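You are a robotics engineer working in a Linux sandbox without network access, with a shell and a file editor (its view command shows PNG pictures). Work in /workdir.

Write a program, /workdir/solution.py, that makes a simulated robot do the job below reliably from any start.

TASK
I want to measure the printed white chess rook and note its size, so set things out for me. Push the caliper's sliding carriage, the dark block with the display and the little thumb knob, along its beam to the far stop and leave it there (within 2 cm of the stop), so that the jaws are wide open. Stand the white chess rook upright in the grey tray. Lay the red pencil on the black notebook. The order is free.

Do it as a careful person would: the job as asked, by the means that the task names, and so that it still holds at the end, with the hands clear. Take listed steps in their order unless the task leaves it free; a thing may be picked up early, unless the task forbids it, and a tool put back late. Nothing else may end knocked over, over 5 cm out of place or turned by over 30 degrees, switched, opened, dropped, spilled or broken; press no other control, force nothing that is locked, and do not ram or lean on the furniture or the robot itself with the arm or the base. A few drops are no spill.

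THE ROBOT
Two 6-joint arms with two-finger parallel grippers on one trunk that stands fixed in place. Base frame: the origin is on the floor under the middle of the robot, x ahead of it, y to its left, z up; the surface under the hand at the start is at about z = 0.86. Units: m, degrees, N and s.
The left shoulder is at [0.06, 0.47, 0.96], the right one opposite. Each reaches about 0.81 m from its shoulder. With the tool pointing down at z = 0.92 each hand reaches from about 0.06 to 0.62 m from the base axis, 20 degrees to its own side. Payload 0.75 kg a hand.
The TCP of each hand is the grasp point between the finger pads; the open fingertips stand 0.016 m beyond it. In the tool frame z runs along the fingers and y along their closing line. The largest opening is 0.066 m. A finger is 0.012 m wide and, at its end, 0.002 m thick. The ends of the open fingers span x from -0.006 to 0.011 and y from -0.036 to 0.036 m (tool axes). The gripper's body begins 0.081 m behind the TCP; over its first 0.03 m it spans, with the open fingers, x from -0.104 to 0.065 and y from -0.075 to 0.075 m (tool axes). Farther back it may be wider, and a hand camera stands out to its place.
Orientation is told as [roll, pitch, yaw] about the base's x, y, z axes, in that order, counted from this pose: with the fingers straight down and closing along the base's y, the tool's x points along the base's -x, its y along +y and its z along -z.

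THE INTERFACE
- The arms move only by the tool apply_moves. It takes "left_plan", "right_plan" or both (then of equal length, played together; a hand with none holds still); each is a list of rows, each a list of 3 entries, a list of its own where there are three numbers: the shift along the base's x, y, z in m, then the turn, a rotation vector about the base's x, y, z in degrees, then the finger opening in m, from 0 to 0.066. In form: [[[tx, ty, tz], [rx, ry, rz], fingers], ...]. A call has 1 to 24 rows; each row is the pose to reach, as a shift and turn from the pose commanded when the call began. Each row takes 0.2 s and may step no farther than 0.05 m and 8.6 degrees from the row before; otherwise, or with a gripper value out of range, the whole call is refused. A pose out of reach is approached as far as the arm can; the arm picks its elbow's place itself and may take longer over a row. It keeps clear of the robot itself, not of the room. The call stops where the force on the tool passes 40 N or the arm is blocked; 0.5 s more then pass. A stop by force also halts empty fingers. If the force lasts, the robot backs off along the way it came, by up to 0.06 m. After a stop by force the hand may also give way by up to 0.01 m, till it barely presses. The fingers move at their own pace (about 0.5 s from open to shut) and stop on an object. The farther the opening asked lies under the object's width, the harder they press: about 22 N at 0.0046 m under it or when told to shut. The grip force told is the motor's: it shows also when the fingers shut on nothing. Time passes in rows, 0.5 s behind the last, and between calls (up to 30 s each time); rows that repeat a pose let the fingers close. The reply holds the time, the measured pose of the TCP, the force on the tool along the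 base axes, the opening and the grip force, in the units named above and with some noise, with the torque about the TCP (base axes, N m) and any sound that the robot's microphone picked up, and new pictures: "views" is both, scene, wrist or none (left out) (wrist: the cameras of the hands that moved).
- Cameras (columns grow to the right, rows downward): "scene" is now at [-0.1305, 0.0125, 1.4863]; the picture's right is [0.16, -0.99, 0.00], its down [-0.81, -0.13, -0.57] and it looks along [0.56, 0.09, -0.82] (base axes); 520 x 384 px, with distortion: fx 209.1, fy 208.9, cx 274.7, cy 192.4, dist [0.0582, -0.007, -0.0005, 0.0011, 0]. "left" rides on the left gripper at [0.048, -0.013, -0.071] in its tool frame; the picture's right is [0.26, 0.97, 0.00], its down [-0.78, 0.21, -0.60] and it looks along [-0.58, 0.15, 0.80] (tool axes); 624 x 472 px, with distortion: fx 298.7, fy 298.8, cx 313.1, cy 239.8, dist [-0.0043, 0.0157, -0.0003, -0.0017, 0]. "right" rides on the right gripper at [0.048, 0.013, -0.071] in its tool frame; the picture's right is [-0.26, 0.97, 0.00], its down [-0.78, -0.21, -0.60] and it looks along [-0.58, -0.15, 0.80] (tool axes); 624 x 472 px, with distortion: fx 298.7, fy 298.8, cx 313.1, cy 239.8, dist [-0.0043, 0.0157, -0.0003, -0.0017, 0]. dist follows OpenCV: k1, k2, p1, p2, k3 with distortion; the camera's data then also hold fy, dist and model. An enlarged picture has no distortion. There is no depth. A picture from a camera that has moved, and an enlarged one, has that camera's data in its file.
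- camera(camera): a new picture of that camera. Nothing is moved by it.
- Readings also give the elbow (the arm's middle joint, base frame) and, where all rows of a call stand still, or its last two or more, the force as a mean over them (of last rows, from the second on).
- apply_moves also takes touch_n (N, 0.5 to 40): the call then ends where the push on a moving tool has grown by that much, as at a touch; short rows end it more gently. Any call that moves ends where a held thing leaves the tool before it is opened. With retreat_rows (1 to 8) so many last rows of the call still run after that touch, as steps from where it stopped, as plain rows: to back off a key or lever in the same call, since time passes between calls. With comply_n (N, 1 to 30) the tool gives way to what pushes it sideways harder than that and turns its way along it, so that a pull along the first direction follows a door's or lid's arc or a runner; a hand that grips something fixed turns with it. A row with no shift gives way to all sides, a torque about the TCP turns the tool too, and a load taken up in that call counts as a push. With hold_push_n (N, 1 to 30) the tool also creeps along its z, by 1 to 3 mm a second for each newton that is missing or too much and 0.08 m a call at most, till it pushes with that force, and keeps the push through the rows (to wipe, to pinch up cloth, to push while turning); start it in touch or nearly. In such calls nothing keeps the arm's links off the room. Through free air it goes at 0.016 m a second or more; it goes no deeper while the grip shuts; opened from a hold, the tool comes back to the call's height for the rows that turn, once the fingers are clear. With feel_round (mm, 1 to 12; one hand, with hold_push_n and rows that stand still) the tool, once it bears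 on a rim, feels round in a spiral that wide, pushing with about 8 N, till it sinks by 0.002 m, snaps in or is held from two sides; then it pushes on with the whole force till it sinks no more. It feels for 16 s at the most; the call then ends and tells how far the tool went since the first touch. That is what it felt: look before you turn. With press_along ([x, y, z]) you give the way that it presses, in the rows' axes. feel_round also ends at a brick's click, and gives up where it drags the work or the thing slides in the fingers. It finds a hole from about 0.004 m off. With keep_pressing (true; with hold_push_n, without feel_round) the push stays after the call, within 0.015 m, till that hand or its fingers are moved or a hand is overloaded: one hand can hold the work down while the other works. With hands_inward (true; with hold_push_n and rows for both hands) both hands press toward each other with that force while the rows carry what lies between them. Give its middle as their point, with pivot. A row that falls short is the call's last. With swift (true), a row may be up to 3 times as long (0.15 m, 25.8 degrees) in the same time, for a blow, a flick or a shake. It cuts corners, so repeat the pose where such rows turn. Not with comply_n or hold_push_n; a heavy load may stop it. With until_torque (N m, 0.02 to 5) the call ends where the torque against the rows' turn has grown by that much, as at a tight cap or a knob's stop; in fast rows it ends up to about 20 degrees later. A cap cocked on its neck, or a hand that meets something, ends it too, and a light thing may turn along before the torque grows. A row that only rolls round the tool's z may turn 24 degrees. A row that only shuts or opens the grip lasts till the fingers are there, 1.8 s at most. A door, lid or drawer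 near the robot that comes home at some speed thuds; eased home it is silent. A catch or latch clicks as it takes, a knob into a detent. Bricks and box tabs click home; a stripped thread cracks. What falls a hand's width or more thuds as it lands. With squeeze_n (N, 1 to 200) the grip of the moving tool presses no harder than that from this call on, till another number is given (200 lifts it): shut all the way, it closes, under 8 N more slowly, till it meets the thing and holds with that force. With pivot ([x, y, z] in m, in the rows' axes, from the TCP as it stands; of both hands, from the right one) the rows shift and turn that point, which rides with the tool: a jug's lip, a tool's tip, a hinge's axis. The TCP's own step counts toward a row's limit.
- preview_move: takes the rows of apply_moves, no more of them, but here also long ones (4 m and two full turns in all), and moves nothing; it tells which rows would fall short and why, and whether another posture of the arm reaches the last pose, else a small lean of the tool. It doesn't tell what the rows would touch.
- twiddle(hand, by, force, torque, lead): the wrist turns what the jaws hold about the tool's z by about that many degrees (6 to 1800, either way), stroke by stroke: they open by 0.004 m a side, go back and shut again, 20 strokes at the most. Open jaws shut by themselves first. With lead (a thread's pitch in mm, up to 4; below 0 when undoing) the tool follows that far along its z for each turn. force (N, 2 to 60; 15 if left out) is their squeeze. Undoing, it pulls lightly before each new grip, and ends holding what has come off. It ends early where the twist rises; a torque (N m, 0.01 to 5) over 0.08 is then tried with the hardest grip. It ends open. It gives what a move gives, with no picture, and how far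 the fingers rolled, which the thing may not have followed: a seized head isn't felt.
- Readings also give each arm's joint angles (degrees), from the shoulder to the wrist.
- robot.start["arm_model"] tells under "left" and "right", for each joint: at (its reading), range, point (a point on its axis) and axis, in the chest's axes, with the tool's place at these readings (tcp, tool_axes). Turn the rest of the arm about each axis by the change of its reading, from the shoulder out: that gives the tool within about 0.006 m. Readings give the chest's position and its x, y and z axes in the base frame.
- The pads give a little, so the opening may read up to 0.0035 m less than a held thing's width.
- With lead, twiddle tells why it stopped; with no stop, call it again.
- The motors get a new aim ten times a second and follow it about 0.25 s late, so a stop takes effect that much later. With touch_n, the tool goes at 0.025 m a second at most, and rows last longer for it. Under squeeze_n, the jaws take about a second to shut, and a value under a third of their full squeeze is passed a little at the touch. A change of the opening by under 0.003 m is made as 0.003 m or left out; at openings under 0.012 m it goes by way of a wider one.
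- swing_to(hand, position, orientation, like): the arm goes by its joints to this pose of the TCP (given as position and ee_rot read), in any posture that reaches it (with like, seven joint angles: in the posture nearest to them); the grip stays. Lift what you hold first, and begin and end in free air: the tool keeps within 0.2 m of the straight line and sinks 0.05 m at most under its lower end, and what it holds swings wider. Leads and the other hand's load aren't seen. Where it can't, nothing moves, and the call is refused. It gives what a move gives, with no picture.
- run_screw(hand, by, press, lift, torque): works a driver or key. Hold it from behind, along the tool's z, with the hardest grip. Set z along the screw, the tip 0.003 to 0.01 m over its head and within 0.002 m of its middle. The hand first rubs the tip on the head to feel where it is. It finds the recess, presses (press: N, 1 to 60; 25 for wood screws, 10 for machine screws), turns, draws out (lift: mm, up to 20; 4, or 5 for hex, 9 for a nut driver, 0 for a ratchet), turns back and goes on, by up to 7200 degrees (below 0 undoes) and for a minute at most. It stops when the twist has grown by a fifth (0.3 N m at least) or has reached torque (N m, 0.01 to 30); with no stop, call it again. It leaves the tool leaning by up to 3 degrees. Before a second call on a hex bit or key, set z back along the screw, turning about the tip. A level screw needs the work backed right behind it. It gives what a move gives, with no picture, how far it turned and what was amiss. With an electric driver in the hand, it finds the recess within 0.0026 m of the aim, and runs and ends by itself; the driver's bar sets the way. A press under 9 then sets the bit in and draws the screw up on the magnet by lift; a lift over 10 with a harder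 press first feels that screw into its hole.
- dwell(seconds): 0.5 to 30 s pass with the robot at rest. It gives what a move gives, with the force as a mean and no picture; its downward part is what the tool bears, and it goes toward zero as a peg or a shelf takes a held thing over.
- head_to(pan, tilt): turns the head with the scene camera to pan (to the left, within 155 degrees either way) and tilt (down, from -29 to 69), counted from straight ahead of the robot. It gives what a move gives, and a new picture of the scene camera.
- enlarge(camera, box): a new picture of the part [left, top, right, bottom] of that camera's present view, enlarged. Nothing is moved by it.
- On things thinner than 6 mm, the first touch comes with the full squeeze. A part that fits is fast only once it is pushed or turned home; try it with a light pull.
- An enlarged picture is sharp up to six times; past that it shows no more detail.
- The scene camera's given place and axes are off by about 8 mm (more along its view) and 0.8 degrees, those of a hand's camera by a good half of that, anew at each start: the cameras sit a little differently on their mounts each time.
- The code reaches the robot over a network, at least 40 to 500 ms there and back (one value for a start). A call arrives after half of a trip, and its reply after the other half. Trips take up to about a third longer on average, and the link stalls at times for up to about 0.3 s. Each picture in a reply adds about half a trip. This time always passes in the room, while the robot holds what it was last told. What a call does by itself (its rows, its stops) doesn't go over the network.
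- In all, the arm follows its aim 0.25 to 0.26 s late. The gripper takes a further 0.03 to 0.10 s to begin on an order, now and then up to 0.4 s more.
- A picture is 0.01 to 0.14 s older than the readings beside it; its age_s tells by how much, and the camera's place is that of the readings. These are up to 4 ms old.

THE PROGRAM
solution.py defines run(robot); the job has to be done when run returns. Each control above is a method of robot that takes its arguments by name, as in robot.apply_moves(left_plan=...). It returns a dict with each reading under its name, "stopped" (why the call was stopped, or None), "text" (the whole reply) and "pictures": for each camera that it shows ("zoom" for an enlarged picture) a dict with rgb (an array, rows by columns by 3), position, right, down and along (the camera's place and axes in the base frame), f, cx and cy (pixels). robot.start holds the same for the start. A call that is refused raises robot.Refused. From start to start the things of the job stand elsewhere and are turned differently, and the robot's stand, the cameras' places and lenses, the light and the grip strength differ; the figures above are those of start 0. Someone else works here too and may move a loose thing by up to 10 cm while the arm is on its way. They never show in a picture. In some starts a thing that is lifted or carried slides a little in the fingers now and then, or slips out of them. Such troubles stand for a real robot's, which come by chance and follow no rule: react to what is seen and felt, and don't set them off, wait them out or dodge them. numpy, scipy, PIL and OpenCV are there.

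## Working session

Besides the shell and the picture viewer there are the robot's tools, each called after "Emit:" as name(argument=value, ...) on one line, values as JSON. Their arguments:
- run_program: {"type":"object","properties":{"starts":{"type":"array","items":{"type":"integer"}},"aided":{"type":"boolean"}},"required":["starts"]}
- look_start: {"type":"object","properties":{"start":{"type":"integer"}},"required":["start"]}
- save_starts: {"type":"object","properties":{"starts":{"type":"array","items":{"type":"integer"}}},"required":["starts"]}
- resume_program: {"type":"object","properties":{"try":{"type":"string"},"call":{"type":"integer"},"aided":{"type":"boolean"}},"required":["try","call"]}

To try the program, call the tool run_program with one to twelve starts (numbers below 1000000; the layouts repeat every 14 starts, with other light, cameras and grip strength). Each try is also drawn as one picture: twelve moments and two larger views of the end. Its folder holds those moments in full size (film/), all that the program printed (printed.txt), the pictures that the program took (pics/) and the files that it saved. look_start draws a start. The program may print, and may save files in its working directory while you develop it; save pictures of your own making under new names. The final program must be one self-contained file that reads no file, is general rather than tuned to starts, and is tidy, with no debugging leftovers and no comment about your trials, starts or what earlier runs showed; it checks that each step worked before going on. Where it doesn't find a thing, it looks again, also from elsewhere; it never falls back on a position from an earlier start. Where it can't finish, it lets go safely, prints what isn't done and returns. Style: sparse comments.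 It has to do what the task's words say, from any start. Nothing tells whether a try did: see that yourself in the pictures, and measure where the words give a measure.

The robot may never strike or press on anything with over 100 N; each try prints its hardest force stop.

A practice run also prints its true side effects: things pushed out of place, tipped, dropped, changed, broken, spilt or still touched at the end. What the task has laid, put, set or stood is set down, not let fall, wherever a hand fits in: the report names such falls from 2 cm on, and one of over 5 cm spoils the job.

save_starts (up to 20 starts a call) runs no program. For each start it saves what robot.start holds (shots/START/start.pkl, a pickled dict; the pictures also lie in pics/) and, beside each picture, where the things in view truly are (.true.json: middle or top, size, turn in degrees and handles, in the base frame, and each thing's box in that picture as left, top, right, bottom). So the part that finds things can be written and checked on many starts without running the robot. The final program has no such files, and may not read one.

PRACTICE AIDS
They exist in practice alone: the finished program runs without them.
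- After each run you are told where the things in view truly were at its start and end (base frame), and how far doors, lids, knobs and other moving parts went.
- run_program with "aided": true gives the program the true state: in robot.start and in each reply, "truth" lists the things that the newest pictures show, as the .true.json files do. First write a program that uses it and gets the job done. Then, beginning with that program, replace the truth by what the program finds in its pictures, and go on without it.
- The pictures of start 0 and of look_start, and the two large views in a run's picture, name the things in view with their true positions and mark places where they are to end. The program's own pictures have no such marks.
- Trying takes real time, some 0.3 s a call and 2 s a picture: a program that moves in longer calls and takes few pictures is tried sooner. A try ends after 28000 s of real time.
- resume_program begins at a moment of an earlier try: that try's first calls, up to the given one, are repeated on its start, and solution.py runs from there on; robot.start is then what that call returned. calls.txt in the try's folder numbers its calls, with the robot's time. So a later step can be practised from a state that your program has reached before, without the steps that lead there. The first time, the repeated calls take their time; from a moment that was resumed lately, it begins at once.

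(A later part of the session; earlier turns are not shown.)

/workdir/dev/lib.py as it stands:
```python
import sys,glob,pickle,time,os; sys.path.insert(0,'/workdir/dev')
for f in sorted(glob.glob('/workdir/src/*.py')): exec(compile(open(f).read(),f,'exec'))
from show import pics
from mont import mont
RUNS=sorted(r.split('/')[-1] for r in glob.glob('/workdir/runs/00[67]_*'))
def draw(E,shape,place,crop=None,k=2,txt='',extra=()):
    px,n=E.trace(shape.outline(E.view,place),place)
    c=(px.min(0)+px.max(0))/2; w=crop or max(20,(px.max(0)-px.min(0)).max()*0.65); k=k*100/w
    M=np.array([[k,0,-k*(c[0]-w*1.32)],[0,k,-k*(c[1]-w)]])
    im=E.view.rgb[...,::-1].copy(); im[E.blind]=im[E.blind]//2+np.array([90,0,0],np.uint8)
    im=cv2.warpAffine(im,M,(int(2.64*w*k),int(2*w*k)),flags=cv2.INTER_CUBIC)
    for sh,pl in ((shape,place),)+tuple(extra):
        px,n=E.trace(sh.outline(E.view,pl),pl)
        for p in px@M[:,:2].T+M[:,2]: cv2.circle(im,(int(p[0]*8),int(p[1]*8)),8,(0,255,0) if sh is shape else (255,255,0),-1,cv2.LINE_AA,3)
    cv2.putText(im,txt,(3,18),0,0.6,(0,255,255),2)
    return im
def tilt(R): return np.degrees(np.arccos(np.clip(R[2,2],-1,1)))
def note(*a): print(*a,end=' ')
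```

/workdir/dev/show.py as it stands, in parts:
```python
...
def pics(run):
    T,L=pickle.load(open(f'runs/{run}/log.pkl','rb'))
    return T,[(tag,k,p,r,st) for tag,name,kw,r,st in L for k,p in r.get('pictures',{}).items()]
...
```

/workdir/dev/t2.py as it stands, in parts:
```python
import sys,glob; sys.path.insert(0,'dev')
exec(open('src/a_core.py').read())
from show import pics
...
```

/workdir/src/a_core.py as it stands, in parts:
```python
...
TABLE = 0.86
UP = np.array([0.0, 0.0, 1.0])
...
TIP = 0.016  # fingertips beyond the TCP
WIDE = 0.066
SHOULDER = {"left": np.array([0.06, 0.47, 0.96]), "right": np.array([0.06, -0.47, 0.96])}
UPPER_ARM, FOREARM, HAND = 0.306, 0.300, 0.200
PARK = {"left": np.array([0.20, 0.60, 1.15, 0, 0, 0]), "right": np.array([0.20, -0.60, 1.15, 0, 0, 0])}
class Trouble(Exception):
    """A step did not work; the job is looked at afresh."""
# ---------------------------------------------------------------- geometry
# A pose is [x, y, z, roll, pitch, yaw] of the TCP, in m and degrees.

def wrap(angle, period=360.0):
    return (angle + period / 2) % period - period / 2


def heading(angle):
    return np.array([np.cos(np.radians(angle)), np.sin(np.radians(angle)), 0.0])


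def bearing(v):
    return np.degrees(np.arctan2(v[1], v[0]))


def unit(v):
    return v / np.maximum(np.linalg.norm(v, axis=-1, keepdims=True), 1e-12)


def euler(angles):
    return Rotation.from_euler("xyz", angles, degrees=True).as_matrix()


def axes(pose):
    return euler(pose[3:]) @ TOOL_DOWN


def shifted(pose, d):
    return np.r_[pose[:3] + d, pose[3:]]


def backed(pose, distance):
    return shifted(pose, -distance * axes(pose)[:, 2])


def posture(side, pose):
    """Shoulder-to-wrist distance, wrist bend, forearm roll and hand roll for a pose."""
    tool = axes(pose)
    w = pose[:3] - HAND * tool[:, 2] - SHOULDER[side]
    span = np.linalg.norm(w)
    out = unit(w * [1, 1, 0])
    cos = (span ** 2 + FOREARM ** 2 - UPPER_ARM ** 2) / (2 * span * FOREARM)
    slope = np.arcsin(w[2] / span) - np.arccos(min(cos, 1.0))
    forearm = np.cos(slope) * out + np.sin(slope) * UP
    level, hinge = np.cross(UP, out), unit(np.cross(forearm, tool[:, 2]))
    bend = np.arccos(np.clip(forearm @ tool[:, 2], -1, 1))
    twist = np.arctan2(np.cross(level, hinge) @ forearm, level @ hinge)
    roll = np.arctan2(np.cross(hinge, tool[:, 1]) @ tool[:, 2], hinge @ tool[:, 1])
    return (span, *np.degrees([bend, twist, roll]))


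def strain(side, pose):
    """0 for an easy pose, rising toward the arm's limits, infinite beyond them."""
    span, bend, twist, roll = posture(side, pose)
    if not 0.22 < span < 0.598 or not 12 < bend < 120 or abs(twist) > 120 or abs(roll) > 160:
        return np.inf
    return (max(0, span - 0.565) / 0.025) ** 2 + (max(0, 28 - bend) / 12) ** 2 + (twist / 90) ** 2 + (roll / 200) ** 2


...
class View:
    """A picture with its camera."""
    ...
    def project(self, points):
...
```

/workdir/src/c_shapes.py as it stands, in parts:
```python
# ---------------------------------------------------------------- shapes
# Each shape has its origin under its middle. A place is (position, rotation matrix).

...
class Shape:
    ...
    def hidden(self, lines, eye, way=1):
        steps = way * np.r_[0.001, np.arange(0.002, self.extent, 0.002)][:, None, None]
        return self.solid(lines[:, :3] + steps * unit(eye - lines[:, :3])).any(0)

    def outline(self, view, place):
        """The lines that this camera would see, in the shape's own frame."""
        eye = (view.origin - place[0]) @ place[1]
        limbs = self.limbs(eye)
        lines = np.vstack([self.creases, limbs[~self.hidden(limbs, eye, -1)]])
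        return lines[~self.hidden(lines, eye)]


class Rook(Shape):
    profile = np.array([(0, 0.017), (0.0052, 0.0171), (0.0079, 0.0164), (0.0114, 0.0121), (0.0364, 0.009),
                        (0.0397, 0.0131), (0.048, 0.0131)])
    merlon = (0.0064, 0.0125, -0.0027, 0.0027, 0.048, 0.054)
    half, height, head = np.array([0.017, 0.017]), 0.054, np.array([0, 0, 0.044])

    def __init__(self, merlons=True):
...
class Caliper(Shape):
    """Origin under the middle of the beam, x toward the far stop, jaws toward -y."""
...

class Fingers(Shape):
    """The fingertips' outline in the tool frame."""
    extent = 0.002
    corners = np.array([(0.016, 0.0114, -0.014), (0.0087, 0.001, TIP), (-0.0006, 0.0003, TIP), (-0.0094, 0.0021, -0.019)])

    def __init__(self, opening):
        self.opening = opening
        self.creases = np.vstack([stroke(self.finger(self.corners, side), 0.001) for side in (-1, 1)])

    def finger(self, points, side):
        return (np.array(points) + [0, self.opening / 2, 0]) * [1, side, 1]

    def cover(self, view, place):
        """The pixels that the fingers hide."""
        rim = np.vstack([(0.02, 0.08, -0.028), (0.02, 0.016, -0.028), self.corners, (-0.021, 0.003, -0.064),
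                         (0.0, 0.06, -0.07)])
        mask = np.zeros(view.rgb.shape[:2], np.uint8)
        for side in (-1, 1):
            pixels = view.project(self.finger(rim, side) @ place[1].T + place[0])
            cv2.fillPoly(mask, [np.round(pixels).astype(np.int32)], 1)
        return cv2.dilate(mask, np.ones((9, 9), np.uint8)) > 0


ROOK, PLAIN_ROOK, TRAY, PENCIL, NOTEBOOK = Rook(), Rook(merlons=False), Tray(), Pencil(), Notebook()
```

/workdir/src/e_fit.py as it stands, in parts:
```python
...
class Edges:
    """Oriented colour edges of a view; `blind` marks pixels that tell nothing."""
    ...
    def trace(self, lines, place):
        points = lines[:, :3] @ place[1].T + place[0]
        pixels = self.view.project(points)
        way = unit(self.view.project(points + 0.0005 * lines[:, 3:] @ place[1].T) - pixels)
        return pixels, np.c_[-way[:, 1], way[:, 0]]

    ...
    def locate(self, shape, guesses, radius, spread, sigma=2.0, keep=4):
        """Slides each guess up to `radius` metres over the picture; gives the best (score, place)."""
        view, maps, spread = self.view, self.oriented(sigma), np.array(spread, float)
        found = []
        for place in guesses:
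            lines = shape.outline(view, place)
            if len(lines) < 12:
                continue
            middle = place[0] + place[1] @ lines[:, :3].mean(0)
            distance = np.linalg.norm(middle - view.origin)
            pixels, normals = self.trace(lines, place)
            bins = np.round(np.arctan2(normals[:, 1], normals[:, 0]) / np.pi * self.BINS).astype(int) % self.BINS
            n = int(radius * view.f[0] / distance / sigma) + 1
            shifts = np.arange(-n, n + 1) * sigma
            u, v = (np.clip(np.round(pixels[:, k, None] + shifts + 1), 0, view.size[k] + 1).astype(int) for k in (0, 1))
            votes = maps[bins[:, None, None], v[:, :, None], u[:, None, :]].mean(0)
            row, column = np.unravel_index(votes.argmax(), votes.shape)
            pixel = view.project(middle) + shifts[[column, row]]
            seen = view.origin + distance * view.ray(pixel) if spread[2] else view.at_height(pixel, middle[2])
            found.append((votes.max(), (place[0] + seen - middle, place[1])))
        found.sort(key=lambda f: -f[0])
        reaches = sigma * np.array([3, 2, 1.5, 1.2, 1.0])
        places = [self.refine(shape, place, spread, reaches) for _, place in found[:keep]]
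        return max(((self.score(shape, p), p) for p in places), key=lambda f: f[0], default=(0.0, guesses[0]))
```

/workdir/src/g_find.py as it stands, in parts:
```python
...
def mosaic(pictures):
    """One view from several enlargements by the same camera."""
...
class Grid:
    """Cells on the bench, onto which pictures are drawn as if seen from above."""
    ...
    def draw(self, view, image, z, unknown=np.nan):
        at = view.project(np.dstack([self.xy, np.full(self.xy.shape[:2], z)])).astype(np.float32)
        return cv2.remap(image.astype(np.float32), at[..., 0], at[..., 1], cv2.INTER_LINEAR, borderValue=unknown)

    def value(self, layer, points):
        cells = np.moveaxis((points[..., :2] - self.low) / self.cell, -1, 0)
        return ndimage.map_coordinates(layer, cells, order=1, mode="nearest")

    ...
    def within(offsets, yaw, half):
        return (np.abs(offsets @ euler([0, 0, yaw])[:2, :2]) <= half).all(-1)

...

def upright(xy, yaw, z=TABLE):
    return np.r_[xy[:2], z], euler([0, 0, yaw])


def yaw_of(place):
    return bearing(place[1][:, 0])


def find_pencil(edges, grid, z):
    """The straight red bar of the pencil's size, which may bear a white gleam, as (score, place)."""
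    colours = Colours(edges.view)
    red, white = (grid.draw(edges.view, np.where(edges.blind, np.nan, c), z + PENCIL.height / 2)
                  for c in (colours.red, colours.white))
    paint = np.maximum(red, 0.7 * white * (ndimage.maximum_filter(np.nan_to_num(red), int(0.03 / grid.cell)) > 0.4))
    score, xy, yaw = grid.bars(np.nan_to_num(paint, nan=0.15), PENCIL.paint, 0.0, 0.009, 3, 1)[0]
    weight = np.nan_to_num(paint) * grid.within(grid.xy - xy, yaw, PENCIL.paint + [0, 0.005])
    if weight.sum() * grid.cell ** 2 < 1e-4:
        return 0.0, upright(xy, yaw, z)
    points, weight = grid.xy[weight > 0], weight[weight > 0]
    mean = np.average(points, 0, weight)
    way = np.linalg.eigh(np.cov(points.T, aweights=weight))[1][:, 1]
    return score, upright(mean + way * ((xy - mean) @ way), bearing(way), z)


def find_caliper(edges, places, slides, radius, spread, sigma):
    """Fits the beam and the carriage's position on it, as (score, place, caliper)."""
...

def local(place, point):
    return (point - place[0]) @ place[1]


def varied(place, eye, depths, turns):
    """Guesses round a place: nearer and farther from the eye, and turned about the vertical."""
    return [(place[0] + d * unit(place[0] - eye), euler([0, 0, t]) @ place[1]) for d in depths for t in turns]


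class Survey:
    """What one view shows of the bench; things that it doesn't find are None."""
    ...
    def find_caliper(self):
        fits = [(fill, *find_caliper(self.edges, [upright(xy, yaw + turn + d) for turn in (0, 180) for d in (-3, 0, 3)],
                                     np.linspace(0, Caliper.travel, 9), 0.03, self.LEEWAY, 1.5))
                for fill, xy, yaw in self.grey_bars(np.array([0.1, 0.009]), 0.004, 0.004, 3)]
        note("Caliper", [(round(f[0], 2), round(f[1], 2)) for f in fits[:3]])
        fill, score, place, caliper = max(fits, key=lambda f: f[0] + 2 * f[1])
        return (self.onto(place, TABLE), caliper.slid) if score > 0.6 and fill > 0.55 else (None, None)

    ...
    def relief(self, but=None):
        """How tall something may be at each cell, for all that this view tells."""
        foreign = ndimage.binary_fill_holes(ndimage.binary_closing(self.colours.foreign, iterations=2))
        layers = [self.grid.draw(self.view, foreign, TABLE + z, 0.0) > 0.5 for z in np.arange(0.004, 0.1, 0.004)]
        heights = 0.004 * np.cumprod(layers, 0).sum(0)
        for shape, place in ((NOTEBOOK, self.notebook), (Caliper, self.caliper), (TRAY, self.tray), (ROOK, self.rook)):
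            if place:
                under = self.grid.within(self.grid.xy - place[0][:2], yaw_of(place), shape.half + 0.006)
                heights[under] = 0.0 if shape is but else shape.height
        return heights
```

View /workdir/v/a.png

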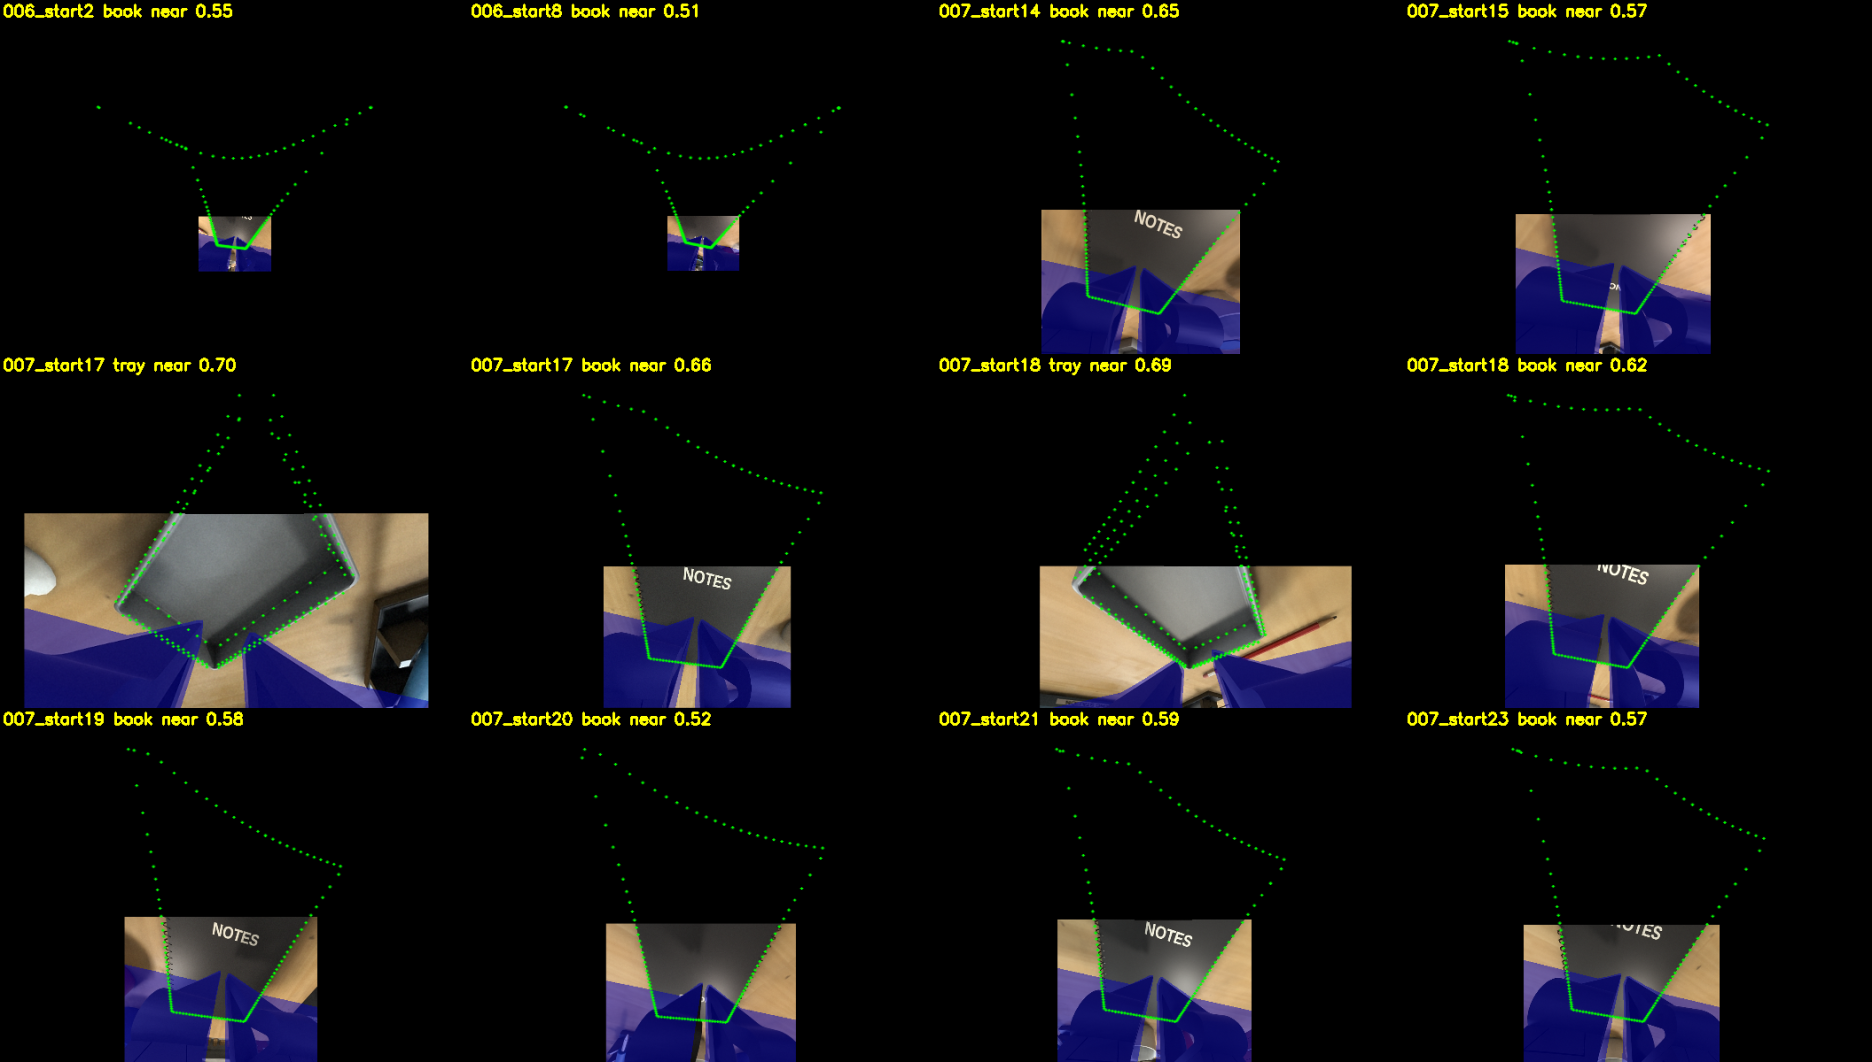

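```bash
cd /workdir
cat > src/m_arm.py <<'E'


# ---------------------------------------------------------------- arms

class Link:
    """The robot, with its latest readings."""

    def __init__(self, robot):
        self.robot, self.state = robot, robot.start

    def call(self, name, **arguments):
        try:
            reply = getattr(self.robot, name)(**arguments)
        except self.robot.Refused as refusal:
            raise Trouble(f"{name} was refused: {refusal}") from None
        if "left_position" in reply:
            self.state = reply
        return reply


class Arm:
    LEEWAY = [0.012, 0.012, 0.012, 3, 3, 8]

    def __init__(self, link, side):
        self.link, self.side = link, side
        self.opening = WIDE
        self.lens, self.lens_score = LENS + [0, -0.013 if side == "left" else 0.013, 0], 0.55
        self.calibrate(View(link.state["pictures"][side]))

    def read(self, name):
        return self.link.state[f"{self.side}_{name}"]

    @property
    def pose(self):
        return self.unwound(np.r_[self.read("position"), self.read("ee_rot")])

    @property
    def frame(self):
        return self.pose[:3], axes(self.pose)

    def unwound(self, pose):
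        """The same pose with its yaw counted so that a straight blend keeps the wrist in range."""
        pose = np.array(pose, float)
        out = bearing(pose[:3] - SHOULDER[self.side])
        pose[5] = out + wrap(pose[5] - out)
        return pose

    def calibrate(self, view):
        """Finds from the open fingertips where the camera really sits on the hand."""
        if self.read("grip_width") > WIDE - 0.003 and self.lens_score < 0.88:
            guesses = varied(self.frame, view.origin, np.arange(-0.012, 0.0121, 0.002), [0])
            score, place = Edges(view).locate(Fingers(self.read("grip_width")), guesses, 0.012, [0.005] * 3 + [0] * 3)
            if score > self.lens_score:
                self.lens, self.lens_score = local(place, view.origin), score

    def look(self, held=None):
        """The hand camera's edges, less the fingers and the held (shape, place in the tool frame)."""
        view = View(self.link.call("camera", camera=self.side)["pictures"][self.side])
        self.calibrate(view)
        view.origin = world(self.frame, self.lens)
        blind = Fingers(self.read("grip_width")).cover(view, self.frame)
        if held:
            blind |= held[0].cover(view, compose(self.frame, held[1]))
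        return Edges(view, blind)

    def spot(self, shape, place, radius, turns=(-3, 0, 3), held=None):
        """Looks for the shape within `radius` of where it is expected, as (score, place)."""
        edges = self.look(held)
        guesses = varied(place, edges.view.origin, np.linspace(-0.5, 0.5, 7 if radius > 0.04 else 3) * radius, turns)
        score, found = edges.locate(shape, guesses, radius, self.LEEWAY, 2.0 if shape.half[0] < 0.03 else 3.0)
        note("spot", type(shape).__name__, round(score, 2), ((found[0] - place[0]) * 1000).round())
        return score * (abs(found[0][2] - place[0][2]) < 0.03), found

    def play(self, start, poses, **options):
        rows = [[[float(v) for v in p[:3] - start[:3]],
                 [float(v) for v in Rotation.from_matrix(axes(p) @ axes(start).T).as_rotvec(degrees=True)],
                 float(self.opening)] for p in poses]
        reply = self.link.call("apply_moves", **{f"{self.side}_plan": rows}, **options)
        if reply["stopped"]:
            raise Trouble(f"the {self.side} arm was stopped: {reply['stopped']}")

    def move(self, *targets, speed=0.18):
        """Straight lines through the targets, each eased at both ends."""
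        start = last = self.pose
        path = []
        for target in map(self.unwound, targets):
            rows = max(np.linalg.norm(target[:3] - last[:3]) / (0.2 * speed), np.abs(target[3:] - last[3:]).sum() / 6.5)
            t = np.linspace(0, 1, int(1.25 * rows) + 2)[1:]
            path += [last + s * (target - last) for s in t - 0.25 * np.sin(2 * np.pi * t) / (2 * np.pi)]
            last = target
        path.append(last)
        for i in range(0, len(path), 24):
            self.play(start, path[i:i + 24])
            start = path[i:i + 24][-1]

    def settle(self, target, tolerance=0.002, speed=0.08):
        """Moves to the target and takes up what the joints' friction leaves over."""
        target = self.unwound(target)
        for _ in range(6):
            off = target - self.pose
            if np.linalg.norm(off[:3]) < tolerance and np.abs(off[3:]).max() < 1.2 + 200 * tolerance:
                break
            self.move(target, speed=speed)

    def fingers(self, opening):
        self.opening = opening
        self.play(self.pose, [self.pose] * 3)

    def press(self, force, shift=(0, 0, 0), rows=6):
        """Pushes down with this force, which stays on, while moving by `shift`."""
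        here = self.pose
        self.play(here, [shifted(here, np.array(shift) * (k + 1) / rows) for k in range(rows)],
                  hold_push_n=force, press_along=[0, 0, -1], keep_pressing=True)

    def touch_down(self, expected, leeway):
        """Sinks gently till the hand bears on something within `leeway` of the expected height."""
        force = 3
        for _ in range(12):
            before = self.pose[2]
            self.press(force)
            note("touch", force, round((self.pose[2] - expected) * 1000, 1), self.read("ft_force")[2])
            if self.pose[2] < expected - leeway:
                raise Trouble("nothing bears the hand where it should")
            if before - self.pose[2] < 0.0012:
                if self.pose[2] < expected + leeway:
                    return
                force += 2
                if force > 7:
                    break
        raise Trouble("something is in the way under the hand")

    def holds(self, width):
        return self.opening == 0 and abs(self.read("grip_width") - width) < 0.002 + 0.3 * width

    def park(self):
        here, park = self.pose, PARK[self.side]
        if np.linalg.norm(here[:3] - park[:3]) > 0.03:
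            out = backed(here, 0.04)
            inward = unit((SHOULDER[self.side] - here[:3]) * [1, 1, 0]) * 0.04 * (posture(self.side, out)[0] > 0.54)
            self.move(out, shifted(out, inward + max(0.02, TABLE + 0.13 - out[2]) * UP), speed=0.1)
            self.opening = WIDE
            self.move(park)
E
cat > src/n_plan.py <<'E'


# ---------------------------------------------------------------- choosing poses

def lookout(side, point, distance, like):
    """An easy pose, turned about as `like`, that has the point mid-picture at this distance."""
    ahead = LENS + distance * np.array([-np.sin(np.radians(20)), 0, np.cos(np.radians(20))])
    options = []
    for pitch, turn in itertools.product(range(-50, 1, 5), range(-180, 180, 15)):
        pose = np.r_[point, 0, pitch, like[5] + turn]
        pose = shifted(pose, -axes(pose) @ ahead)
        pose[2] = max(pose[2], TABLE + 0.1)
        options.append((strain(side, pose) + ((pitch - min(like[4], 0)) / 30) ** 2 + (turn / 90) ** 2, pose))
    return cheapest(options, "a look")[1]


def cheapest(options, purpose):
    best = min(options, key=lambda option: option[0])
    if not np.isfinite(best[0]):
        raise Trouble(f"no pose in reach for {purpose}")
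    return best


def gripper_points(opening):
    """Points on the hand's outside, in the tool frame."""
    sections = np.array([(TIP, -0.003, 0.009, 0.003), (-0.014, -0.01, 0.016, 0.012), (-0.03, -0.014, 0.02, 0.02),
                         (-0.045, -0.018, 0.023, 0.04), (-0.07, -0.024, 0.028, 0.04)])
    fingers = [(np.interp(-z, -sections[:, 0], sections[:, k]),
                side * (opening / 2 + t * np.interp(-z, -sections[:, 0], sections[:, 3])), z)
               for z in np.arange(TIP, -0.07, -0.008) for k in (1, 2) for t in (0, 0.5, 1) for side in (-1, 1)]
    body = itertools.product(np.linspace(-0.104, 0.065, 12), np.linspace(-0.075, 0.075, 11), (-0.081, -0.11))
    camera = itertools.product((0.035, 0.05, 0.065), (-0.03, -0.015, 0, 0.015, 0.03), (-0.064, -0.075))
    return np.array([*fingers, *body, *camera])


class Room:
    """The free space over the bench."""

    def __init__(self, survey, but=None):
        self.grid = survey.grid
        self.heights = ndimage.maximum_filter(survey.relief(but), 5)

    def cost(self, side, pose, points):
        """How hard the pose and the way up from it are for the arm, and how near the hand comes to things."""
        effort = max(strain(side, pose), strain(side, shifted(pose, 0.055 * UP)))
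        if not np.isfinite(effort):
            return effort
        p = world((pose[:3], axes(pose)), points)
        margin = np.minimum(0.015, 0.25 * (TIP - points[:, 2]))
        lack = TABLE + self.grid.value(self.heights, p) + margin - p[:, 2]
        return effort + (max(0, lack.max()) / 0.018) ** 2

    def tallest(self, a, b, width):
        """The greatest height within `width` of the way from a to b."""
        half = (np.linalg.norm((b - a)[:2]) / 2 + width, width)
        return self.heights[self.grid.within(self.grid.xy - (a + b)[:2] / 2, bearing(b - a), half)].max(initial=0)


def rook_grip(head, pitch, yaw):
    pose = np.r_[head, 0, pitch, yaw]
    return shifted(pose, -axes(pose) @ PAD)


def plan_rook(room, head, goal):
    """The hand, and its poses for taking the rook by the head and for standing it at the goal."""
    points, options = gripper_points(ROOK_OPENING), []
    for side, pitch in itertools.product(SHOULDER, range(0, -51, -5)):
        cost, poses = ((pitch + 20) / 25) ** 2, []
        for at in (head, goal):
            grips = [rook_grip(at, pitch, bearing(at - SHOULDER[side]) + turn) for turn in range(-90, 91, 10)]
            costs = [room.cost(side, grip, points) for grip in grips]
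            cost += min(costs)
            poses.append(grips[int(np.argmin(costs))])
        options.append((cost, side, *poses))
    return cheapest(options, "moving the rook")[1:]


def pencil_grip(place, roll, pitch, flip):
    """The pose with the jaws square to the pencil and the fingertips on what it lies on."""
    closing = euler([roll, pitch, 0])[:, 1]
    pose = np.r_[place[0], roll, pitch, yaw_of(place) + flip + 90 - bearing(closing)]
    pose = shifted(pose, -axes(pose) @ [PAD[0], 0, TIP - 0.004])
    tips = np.array([(x, 0, TIP) for x in (-0.003, 0.009)]) @ axes(pose).T
    pose[2] = place[0][2] - tips[:, 2].min()
    return pose


def plan_pencil(room, pencil, goal):
    """The hand, its lean, its turn on the pencil, and the pencil's turn on the goal."""
    points, options = gripper_points(PENCIL_OPENING), []
    for side, roll, pitch in itertools.product(SHOULDER, (0, -7, 7, -14, 14), range(-35, 21, 5)):
        take = min((room.cost(side, pencil_grip(pencil, roll, pitch, flip), points), flip) for flip in (0, 180))
        lay = min((room.cost(side, pencil_grip(goal, roll, pitch, flip + turn), points) + (turn / 30) ** 2, flip + turn)
                  for flip in (0, 180) for turn in (-20, 0, 20))
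        options.append((take[0] + lay[0] + (roll / 9) ** 2 + (pitch / 22) ** 2, side, (roll, pitch), take[1], lay[1]))
    return cheapest(options, "moving the pencil")[1:]


def carriage_pose(place, slid, pitch):
    """The pose with the fingertips on the carriage's top."""
    pose = np.r_[world(place, Caliper(slid).top), 0, pitch, yaw_of(place)]
    return shifted(pose, -axes(pose) @ [PAD[0], 0, TIP])


def plan_caliper(room, place):
    points = gripper_points(0.008)
    options = [(sum(room.cost(side, carriage_pose(place, slid, pitch), points) for slid in (0, Caliper.travel))
                + (pitch / 10) ** 2, side, pitch) for side in SHOULDER for pitch in range(-30, 21, 10)]
    return cheapest(options, "the caliper")[1:]
E
cat > src/p_job.py <<'E'


# ---------------------------------------------------------------- the job

class Job:
    TRIES = 6

    def __init__(self, robot):
        self.link = Link(robot)
        self.arms = {side: Arm(self.link, side) for side in SHOULDER}
        self.push = 8

    def run(self):
        steps = {"the caliper's carriage is not at its far stop": (self.caliper_open, self.open_caliper),
                 "the rook does not stand in the tray": (self.rook_in_tray, self.move_rook),
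                 "the pencil does not lie on the notebook": (self.pencil_on_notebook, self.move_pencil)}
        tries = dict.fromkeys(steps, 0)
        while True:
            self.withdraw()
            bench = self.survey()
            undone = [name for name, (done, _) in steps.items() if not done(bench)]
            name = min(undone, key=tries.get, default=None)
            if name is None or tries[name] == self.TRIES:
                break
            tries[name] += 1
            try:
                steps[name][1](bench)
            except Trouble as trouble:
                print(f"Looking again: {trouble}.")
        print("Not done: " + "; ".join(undone) + "." if undone else "All done.")

    def withdraw(self):
        for arm in self.arms.values():
            for _ in range(3):
                try:
                    arm.park()
                    break
                except Trouble as trouble:
                    print(f"While withdrawing, {trouble}.")

    # ------------------------------------------------------------ looking

    def enlarge(self, scene, points):
        pixels = scene.project(points)
        box = np.r_[np.maximum(pixels.min(0), 0), np.minimum(pixels.max(0), scene.size)]
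        return self.link.call("enlarge", camera="scene", box=[int(v) for v in box])["pictures"]["zoom"]

    def survey(self):
        scene = View(self.link.call("head_to", pan=6, tilt=45)["pictures"]["scene"])
        cuts = np.linspace(Survey.LOW[1], Survey.HIGH[1], 4)
        view = mosaic([self.enlarge(scene, list(itertools.product((Survey.LOW[0], Survey.HIGH[0]), span, [TABLE])))
                       for span in zip(cuts - 0.01, cuts[1:] + 0.01)])

        def zoom(point):
            reach = np.linalg.norm(point - scene.origin) * np.array([0.17, 0.125, 0]) @ scene.axes.T
            return Edges(View(self.enlarge(scene, [point - reach, point + reach])))

        return Survey(Edges(view, view.rgb.max(-1) == 0, unseen=1.0), zoom)

    @staticmethod
    def caliper_open(bench):
        return bench.caliper is not None and bench.slid > Caliper.travel - 0.01

    @staticmethod
    def rook_in_tray(bench):
        return bool(bench.rook and bench.tray) and (np.abs(local(bench.tray, bench.rook[0])[:2]) < TRAY.half - 0.012).all()

    @staticmethod
    def pencil_on_notebook(bench):
        if not (bench.pencil and bench.notebook):
            return False
        ends = world(bench.pencil, np.array([[-1, 0, 0], [1, 0, 0]]) * PENCIL.half[0])
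        return (np.abs(local(bench.notebook, ends)[:, :2]) < NOTEBOOK.half + 0.01).all()

    @staticmethod
    def need(**things):
        for name, place in things.items():
            if place is None:
                raise Trouble(f"the {name} is not in sight")

    @staticmethod
    def seek(arm, name, point, distance, like, find):
        """Finds a thing with the hand's camera, from farther off if need be."""
        for more in (0.0, 0.09):
            pose = lookout(arm.side, point, distance + more, like)
            arm.move(shifted(arm.pose, max(0, TABLE + 0.12 - arm.pose[2]) * UP), pose)
            score, *found = find(0.07 + more / 2)
            if score > 0.62:
                return found[0] if len(found) == 1 else found
        raise Trouble(f"the hand's camera doesn't find the {name}")

    @staticmethod
    def confirm(name, fit, least=0.55):
        if fit[0] < least:
            raise Trouble(f"the {name} is no longer where it was")
        return fit[1]

    # ------------------------------------------------------------ the caliper

    def open_caliper(self, bench):
        self.need(caliper=bench.caliper)
        side, pitch = plan_caliper(Room(bench), bench.caliper)
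        arm, place, slid = self.arms[side], bench.caliper, bench.slid

        def fit(radius, slides):
            edges = arm.look()
            guesses = varied(place, edges.view.origin, np.linspace(-0.3, 0.3, 5) * radius, (-5, 0, 5))
            score, found, caliper = find_caliper(edges, guesses, slides, radius, arm.LEEWAY, 3.0)
            note("caliper", round(score, 2), round(caliper.slid, 4), ((found[0] - place[0]) * 1000).round())
            return score, (found, caliper.slid)

        place, slid = self.seek(arm, "caliper", world(place, [-0.04, 0, 0]), 0.22, carriage_pose(place, 0, pitch),
                                lambda radius: fit(radius, [slid]))
        stroke_length = 0.0
        for _ in range(6):
            arm.opening = WIDE
            arm.settle(shifted(carriage_pose(place, 0, pitch), 0.04 * UP), 0.005, 0.12)
            before = slid
            place, slid = self.confirm("caliper", fit(0.04, np.linspace(slid, slid + stroke_length, 1 + int(stroke_length / 0.008))))
            if slid > Caliper.travel - 0.006:
                return
            slides = stroke_length > 0 and slid - before > 0.6 * min(stroke_length, Caliper.travel - before)
            if stroke_length and not slides:
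                self.push = min(self.push + 8, 30)
            stroke_length = min(Caliper.travel - slid + 0.006, 0.2 if slides else 0.025)
            self.slide(arm, carriage_pose(place, slid, pitch), stroke_length * heading(yaw_of(place)))

    def slide(self, arm, start, shift):
        """Pushes the carriage along with the fingertips on its top, which also keeps the caliper in place."""
        arm.opening = 0.008
        arm.move(shifted(start, 0.025 * UP), speed=0.12)
        arm.settle(shifted(start, 0.008 * UP), 0.003)
        arm.touch_down(start[2], 0.011)
        end = arm.pose[:3] + shift
        arm.press(self.push)
        for _ in range(4):
            rest = (end - arm.pose[:3]) * [1, 1, 0]
            if rest @ unit(shift) < 0.002:
                break
            rest *= min(1, 0.09 / np.linalg.norm(rest))
            arm.press(self.push, rest, int(np.linalg.norm(rest) / 0.004) + 1)
        arm.move(shifted(arm.pose, 0.035 * UP), speed=0.06)

    # ------------------------------------------------------------ the rook

    def move_rook(self, bench):
        self.need(rook=bench.rook, tray=bench.tray)
        room, rook, floor = Room(bench, but=ROOK), bench.rook, np.array([0, 0, TRAY.floor])
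        side, take, put = plan_rook(room, rook[0] + ROOK.head, bench.tray[0] + floor + ROOK.head)
        lift = np.clip(room.tallest(rook[0], bench.tray[0], 0.02), TRAY.height, 0.07) + 0.018
        arm = self.arms[side]
        note("plan", side, take.round(3), put.round(3), round(lift, 3))
        tray = self.seek(arm, "tray", bench.tray[0], 0.24, put,
                         lambda radius: arm.spot(TRAY, bench.tray, radius, range(-8, 9, 4)))
        rook = self.seek(arm, "rook", rook[0] + 0.03 * UP, 0.19, take,
                         lambda radius: arm.spot(ROOK, rook, radius, range(0, 72, 9)))

        def grip():
            return rook_grip(world(rook, ROOK.head), *take[4:])

        arm.move(shifted(backed(grip(), 0.07), 0.015 * UP), speed=0.12)
        for distance, tolerance in ((0.04, 0.004), (0.0, 0.003)):
            arm.settle(backed(grip(), distance), tolerance, 0.06)
            rook = self.confirm("rook", arm.spot(ROOK, rook, 0.015))
            arm.opening = ROOK_OPENING
        arm.settle(grip())
        home = arm.pose
        held = ROOK, relative(arm.frame, rook)
        self.close(arm, "rook", 2 * ROOK.profile[-1, 1])
        try:
            arm.move(shifted(home, (lift + 0.004) * UP), speed=0.08)
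            goal = rook_grip(world(tray, floor) + ROOK.head, *put[4:])
            arm.move(shifted(goal, (lift - TRAY.floor) * UP), speed=0.12)
            tray = self.confirm("tray", arm.spot(TRAY, tray, 0.02, held=held), 0.45)
        except Trouble:
            if arm.holds(2 * ROOK.profile[-1, 1]):
                self.set_down(arm, home, lift, ROOK_OPENING)
            raise
        self.set_down(arm, rook_grip(world(tray, floor) + ROOK.head, *put[4:]), lift - TRAY.floor, ROOK_OPENING)

    @staticmethod
    def close(arm, name, width):
        wide = arm.opening
        arm.fingers(0.0)
        arm.play(arm.pose, [arm.pose] * 2)
        note("grip", arm.read("grip_width"), arm.read("grip_force"))
        if not arm.holds(width):
            arm.fingers(wide)
            raise Trouble(f"the fingers missed the {name}")

    @staticmethod
    def set_down(arm, pose, lift, opening):
        arm.settle(shifted(pose, lift * UP), 0.005, 0.12)
        arm.settle(shifted(pose, 0.012 * UP), 0.004, 0.06)
        arm.touch_down(pose[2], 0.018)
        arm.fingers(opening)

    # ------------------------------------------------------------ the pencil

    def move_pencil(self, bench):
        self.need(pencil=bench.pencil, notebook=bench.notebook)
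        room, pencil, cover = Room(bench), bench.pencil, np.array([0, 0, NOTEBOOK.height])

        def top(notebook):
            return world(notebook, cover), notebook[1]

        side, lean, flip, turn = plan_pencil(room, pencil, top(bench.notebook))
        lift = np.clip(room.tallest(pencil[0], bench.notebook[0], 0.095), NOTEBOOK.height, 0.065) + 0.025
        arm = self.arms[side]
        note("plan", side, lean, flip, turn, round(lift, 3))

        def fit(radius):
            score, found = find_pencil(arm.look(), Grid(pencil[0] - radius - 0.1, pencil[0] + radius + 0.1, 0.0015), pencil[0][2])
            note("pencil", round(score, 2), ((found[0] - pencil[0]) * 1000).round())
            return score, upright(found[0], yaw_of(pencil) + wrap(yaw_of(found) - yaw_of(pencil), 180), found[0][2])

        notebook = self.seek(arm, "notebook", bench.notebook[0], 0.33, pencil_grip(bench.notebook, *lean, turn),
                             lambda radius: arm.spot(NOTEBOOK, bench.notebook, radius, range(-8, 9, 4)))
        pencil = self.seek(arm, "pencil", pencil[0], 0.24, pencil_grip(pencil, *lean, flip), fit)
        arm.move(shifted(pencil_grip(pencil, *lean, flip), 0.08 * UP))
        arm.opening = PENCIL_OPENING
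        for height in (0.045, 0.022):
            arm.settle(shifted(pencil_grip(pencil, *lean, flip), height * UP), 0.004)
            seen = self.confirm("pencil", fit(0.02))
            along, across, _ = local(seen, pencil[0])
            if abs(along) > 0.04 or abs(across) > 0.025 or abs(wrap(yaw_of(seen) - yaw_of(pencil))) > 12:
                raise Trouble("the pencil has moved")
            pencil = world(seen, [along / 2, 0, 0]), seen[1]
        take = pencil_grip(pencil, *lean, flip)
        arm.settle(shifted(take, 0.014 * UP))
        arm.touch_down(take[2], 0.018)
        home = arm.pose
        held = PENCIL, relative(arm.frame, (np.r_[pencil[0][:2], home[2] - take[2] + pencil[0][2]], pencil[1]))
        self.close(arm, "pencil", 0.0075)
        try:
            arm.move(shifted(home, (lift + 0.008) * UP), speed=0.08)
            arm.move(shifted(pencil_grip(top(notebook), *lean, turn), max(lift - NOTEBOOK.height, 0.04) * UP), speed=0.14)
            notebook = self.confirm("notebook", arm.spot(NOTEBOOK, notebook, 0.02, held=held), 0.4)
        except Trouble:
            if arm.holds(0.0075):
                self.set_down(arm, home, lift, PENCIL_OPENING)
            raise
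        self.set_down(arm, pencil_grip(top(notebook), *lean, turn), 0.04, PENCIL_OPENING)


def run(robot):
    Job(robot).run()
E
python3 - <<'E'
s=open('src/a_core.py').read()
s=s.replace("WIDE = 0.066\n","PAD = np.array([0.003, 0.0, 0.001])  # middle of the finger pads, in the tool frame\nLENS = np.array([0.048, 0.0, -0.071])\nWIDE, ROOK_OPENING, PENCIL_OPENING = 0.066, 0.052, 0.03\n")
s=s.replace("# A pose is [x, y, z, roll, pitch, yaw] of the TCP, in m and degrees.","# A pose is [x, y, z, roll, pitch, yaw] of the TCP, in m and degrees; a place is (position, rotation matrix).")
s=s.replace("def posture(side",'''def upright(xy, yaw, z=TABLE):
    return np.r_[xy[:2], z], euler([0, 0, yaw])


def yaw_of(place):
    return bearing(place[1][:, 0])


def world(place, points):
    return place[0] + np.asarray(points) @ place[1].T


def local(place, points):
    return (points - place[0]) @ place[1]


def compose(frame, place):
    return world(frame, place[0]), frame[1] @ place[1]


def relative(frame, place):
    return local(frame, place[0]), frame[1].T @ place[1]


def posture(side''')
open('src/a_core.py','w').write(s)
s=open('src/g_find.py').read()
a=s.index('def upright'); b=s.index('def find_pencil'); s=s[:a]+s[b:]
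a=s.index('def local'); b=s.index('def varied'); s=s[:a]+s[b:]
open('src/g_find.py','w').write(s)
s=open('src/c_shapes.py').read()
s=s.replace("# Each shape has its origin under its middle. A place is (position, rotation matrix).","# Each shape has its origin under its middle.")
s=s.replace('''        return lines[~self.hidden(lines, eye)]
''','''        return lines[~self.hidden(lines, eye)]

    def cover(self, view, place):
        """The pixels that the shape may hide."""
        (a, b), mask = self.half + 0.003, np.zeros(view.rgb.shape[:2], np.uint8)
        box = itertools.product(np.linspace(-a, a, 12), (-b, b), (0, self.height))
        pixels = view.project(world(place, list(box)))
        return cv2.fillConvexPoly(mask, cv2.convexHull(pixels.astype(np.int32)), 1) > 0
''')
s=s.replace("view.project(self.finger(rim, side) @ place[1].T + place[0])","view.project(world(place, self.finger(rim, side)))")
s=s.replace("class Fingers(Shape):\n    \"\"\"The fingertips' outline in the tool frame.\"\"\"","class Fingers(Shape):\n    \"\"\"The fingertips' outline in the tool frame.\"\"\"")
open('src/c_shapes.py','w').write(s)
s=open('src/e_fit.py').read()
s=s.replace("points = lines[:, :3] @ place[1].T + place[0]","points = world(place, lines[:, :3])").replace("middle = place[0] + place[1] @ lines[:, :3].mean(0)","middle = world(place, lines[:, :3].mean(0))")
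open('src/e_fit.py','w').write(s)
E
cat > dev/tail.py <<'E'


import pickle as _pickle
_LOG, _NOTES = [], []
def note(*a): _NOTES.append(f"[{len(_LOG)}] " + " ".join(str(x) for x in a))
_call = Link.call
def _logged(self, name, **kw):
    r = _call(self, name, **kw)
    _LOG.append((name, kw, r, self.state if r is not self.state else None))
    return r
Link.call = _logged
_print = print
def print(*a):
    _print(*a); note("PRINT", *a)
def run(robot):
    _LOG.append(("start", {}, robot.start, None))
    try:
        Job(robot).run()
    finally:
        open("notes.txt", "w").write("\n".join(_NOTES) + "\n")
        _pickle.dump(_LOG, open("log.pkl", "wb"))
E
cat > dev/build.sh <<'E'
#!/bin/bash
cd /workdir
if [ "$1" = dev ]; then cat src/*.py dev/tail.py $2 > solution.py; else cat src/*.py | grep -v '^ *note(' > solution.py; fi
python3 -m pyflakes solution.py 2>/dev/null; python3 -c "import ast;ast.parse(open('solution.py').read())" && wc -l solution.py
E
chmod +x dev/build.sh; dev/build.sh dev
cat > dev/t14.py <<'E'
from lib import *
import lib; lib.note=lambda *a:None
np.set_printoptions(suppress=True)
for run in RUNS:
    T,P=pics(run); v=mosaic([p for t,k,p,r,s in P if t=='survey'])
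    f=f'/tmp/B_{run}.pkl'
    if not os.path.exists(f):
        Z=Edges(View([p for t,k,p,r,s in P if t=='zoom chess rook'][0])); S=Survey(Edges(v,v.rgb.max(-1)==0,1.0),lambda p:Z); S.zoom=None; S.edges.cache={}
        pickle.dump(S,open(f,'wb'))
    S=pickle.load(open(f,'rb')); t0=time.time(); room=Room(S,ROOK)
    side,a,b=plan_rook(room,S.rook[0]+ROOK.head,S.tray[0]+ROOK.head+0.004*UP); pts=gripper_points(0.052)
    o=f"{run[9:]} {side} p{a[4]:.0f} "+' '.join(f"y{q[5]-bearing(q[:3]-SHOULDER[side]):.0f} s{strain(side,q):.1f} c{room.cost(side,q,pts):.1f}" for q in(a,b))+f" lift {room.tallest(S.rook[0],S.tray[0],0.02):.3f}"
    room=Room(S); side,lean,flip,turn=plan_pencil(room,S.pencil,(S.notebook[0]+0.0125*UP,S.notebook[1])); q=pencil_grip(S.pencil,*lean,flip); q2=pencil_grip(S.notebook,*lean,turn)
    print(o,'| pen',side,lean,flip,turn,round(strain(side,q),1),round(strain(side,q2),1),f"{room.tallest(S.pencil[0],S.notebook[0],0.095):.3f}",'| cal',plan_caliper(room,S.caliper),round(time.time()-t0,1))
E
python3 dev/t14.py
```

```text
1129 solution.py
2 left p-50 y0 s0.0 c0.3 y10 s0.1 c0.1 lift 0.044 | pen left (0, -5) 180 0 0.1 0.1 0.016 | cal ('right', 0) 1.0
8 right p-50 y-60 s0.8 c0.9 y0 s0.0 c0.2 lift 0.096 | pen left (0, -10) 180 180 0.0 0.0 0.028 | cal ('right', 0) 1.2
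14 left p-25 y10 s0.0 c0.1 y0 s0.0 c0.0 lift 0.040 | pen left (0, 0) 180 180 0.3 0.1 0.096 | cal ('right', 0) 1.0
15 left p-50 y0 s0.7 c1.5 y80 s0.6 c0.6 lift 0.044 | pen left (0, 0) 180 180 0.0 0.0 0.028 | cal ('right', 0) 1.0
17 left p-20 y20 s0.0 c0.0 y-0 s0.0 c0.0 lift 0.040 | pen left (0, -5) 180 180 0.0 0.2 0.096 | cal ('right', 0) 1.5
18 right p-30 y-20 s0.1 c0.1 y0 s0.0 c0.1 lift 0.040 | pen left (0, 0) 180 180 0.0 0.2 0.028 | cal ('right', 0) 1.0
19 left p-35 y20 s0.1 c0.1 y0 s0.0 c0.0 lift 0.040 | pen left (0, 5) 180 0 0.0 0.2 0.028 | cal ('right', 0) 1.0
20 left p-30 y20 s0.1 c0.1 y-0 s0.0 c0.0 lift 0.040 | pen left (0, 0) 180 0 0.0 0.0 0.028 | cal ('right', 0) 1.6
21 left p-35 y10 s0.0 c0.0 y-0 s0.0 c0.0 lift 0.040 | pen left (0, 0) 180 0 0.1 0.0 0.060 | cal ('right', 0) 1.0
23 left p-40 y0 s0.0 c0.2 y0 s0.0 c0.0 lift 0.044 | pen left (0, 0) 180 0 0.1 0.0 0.020 | cal ('right', 0) 1.2
24 left p-40 y10 s0.0 c0.3 y10 s0.2 c0.2 lift 0.076 | pen left (0, -5) 0 0 0.3 0.1 0.096 | cal ('right', 0) 1.5
25 left p-25 y20 s0.1 c0.1 y50 s0.2 c0.3 lift 0.040 | pen left (0, -10) 0 180 0.3 0.0 0.096 | cal ('right', 0) 1.0
26 left p-40 y10 s0.1 c0.1 y0 s0.0 c0.0 lift 0.040 | pen left (0, -5) 0 180 0.3 0.2 0.096 | cal ('right', 0) 1.0
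27 left p-50 y10 s0.1 c0.1 y40 s1.0 c1.7 lift 0.044 | pen left (0, 0) 180 0 0.0 0.0 0.096 | cal ('right', 0) 1.1
```

```bash
cd /workdir; python3 - <<'E'
s=open('src/g_find.py').read()
s=s.replace("""        heights = 0.004 * np.cumprod(layers, 0).sum(0)
""","""        off_bench = np.cumprod(layers[0] | (self.grid.draw(self.view, self.edges.blind, TABLE, 1.0) > 0), 0)
        heights = 0.004 * np.cumprod(layers, 0).sum(0) * (1 - off_bench)
""")
open('src/g_find.py','w').write(s)
E
python3 dev/t14.py | cut -d'|' -f2 | tr '\n' ';'; dev/build.sh dev
```

```text
 pen left (0, -5) 180 0 0.1 0.1 0.016 ; pen left (0, -10) 180 180 0.0 0.0 0.028 ; pen left (0, 0) 0 180 0.1 0.1 0.032 ; pen left (0, 0) 180 180 0.0 0.0 0.028 ; pen left (0, 0) 180 180 0.0 0.2 0.096 ; pen left (0, 0) 180 180 0.0 0.2 0.028 ; pen left (0, 5) 180 0 0.0 0.2 0.028 ; pen left (0, 0) 180 0 0.0 0.0 0.028 ; pen left (0, 0) 180 0 0.1 0.0 0.060 ; pen left (0, 0) 180 0 0.1 0.0 0.020 ; pen left (0, -5) 0 0 0.3 0.1 0.096 ; pen left (0, -10) 0 180 0.3 0.0 0.096 ; pen left (0, 0) 0 180 0.3 0.2 0.096 ; pen left (0, 0) 180 0 0.0 0.0 0.096 ;1130 solution.py
```

Emit:
run_program(starts=[0], aided=true)

```text
start 0: the program ran to its end; ended at 249 s after 120 calls; force stops 0; side effects: none; picture: runs/008_start0/film.png
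truly, at the start (base frame, m): caliper slider middle [0.323, -0.159, 0.868], slid to 0.0 (shut 0.0, open 0.12); chess rook middle [0.501, 0.023, 0.884], turned 158.0 degrees; parts tray top [0.553, 0.16, 0.864], turned 76.0 degrees; pencil middle [0.265, 0.093, 0.864], turned -137.0 degrees; notebook middle [0.377, 0.451, 0.866], turned 22.0 degrees; caliper middle [0.34, -0.095, 0.862], turned 90.0 degrees; corner bracket middle [0.515, -0.08, 0.88], turned 106.0 degrees; chess pawn middle [0.565, -0.035, 0.882], turned -55.0 degrees; tinned lamp board middle [0.565, -0.15, 0.866], turned -86.0 degrees; bearing drawer middle [0.394, -0.005, 0.715], slid to 0.0 (shut 0.0, open 0.336); parts tray middle [0.553, 0.16, 0.874], turned 76.0 degrees; pasted sensor board middle [0.565, -0.25, 0.866], turned -96.0 degrees; soldering iron middle [0.591, 0.3, 0.899], turned -90.0 degrees; soldering iron rest middle [0.625, 0.3, 0.883], turned -90.0 degrees; kit cup middle [0.545, 0.47, 0.888], turned 90.0 degrees
truly, at the end (base frame, m): caliper slider middle [0.327, -0.035, 0.868], slid to 0.1199 (shut 0.0, open 0.12); chess rook middle [0.556, 0.164, 0.888], turned 155.0 degrees; parts tray top [0.553, 0.16, 0.864], turned 76.0 degrees; pencil middle [0.374, 0.48, 0.877], turned -68.0 degrees; notebook middle [0.384, 0.454, 0.866], turned 22.0 degrees; mug middle [0.35, -0.582, 0.907], turned 90.0 degrees; nut cup middle [0.545, 0.58, 0.89], turned 90.0 degrees
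truly, parts that move: caliper slider slides from 0 (shut) to 120 (open) mm: 0 at the start, 0 to 120 on the way, 119.9 at the end; bearing drawer slides from 0 (shut) to 336 (open) mm: 0 at the start, 0 to 0 on the way, 0 at the end; reflow plate power switch turns from 0 (shut) to 44 (open) degrees: -0 at the start, -0 to -0 on the way, -0 at the end; pulley drawer slides from 0 (shut) to 336 (open) mm: 0 at the start, 0 to 0 on the way, 0 at the end; soldering station heat dial turns from 0 (shut) to 120 (open) degrees: 0 at the start, 0 to 0 on the way, 0 at the end; soldering station power switch turns from 0 (shut) to 44 (open) degrees: -0 at the start, -0 to -0 on the way, -0 at the end; hand tool drawer slides from 0 (shut) to 336 (open) mm: 0 at the start, 0 to 0 on the way, 0 at the end
Looking again: the rook is no longer where it was.
All done.
```

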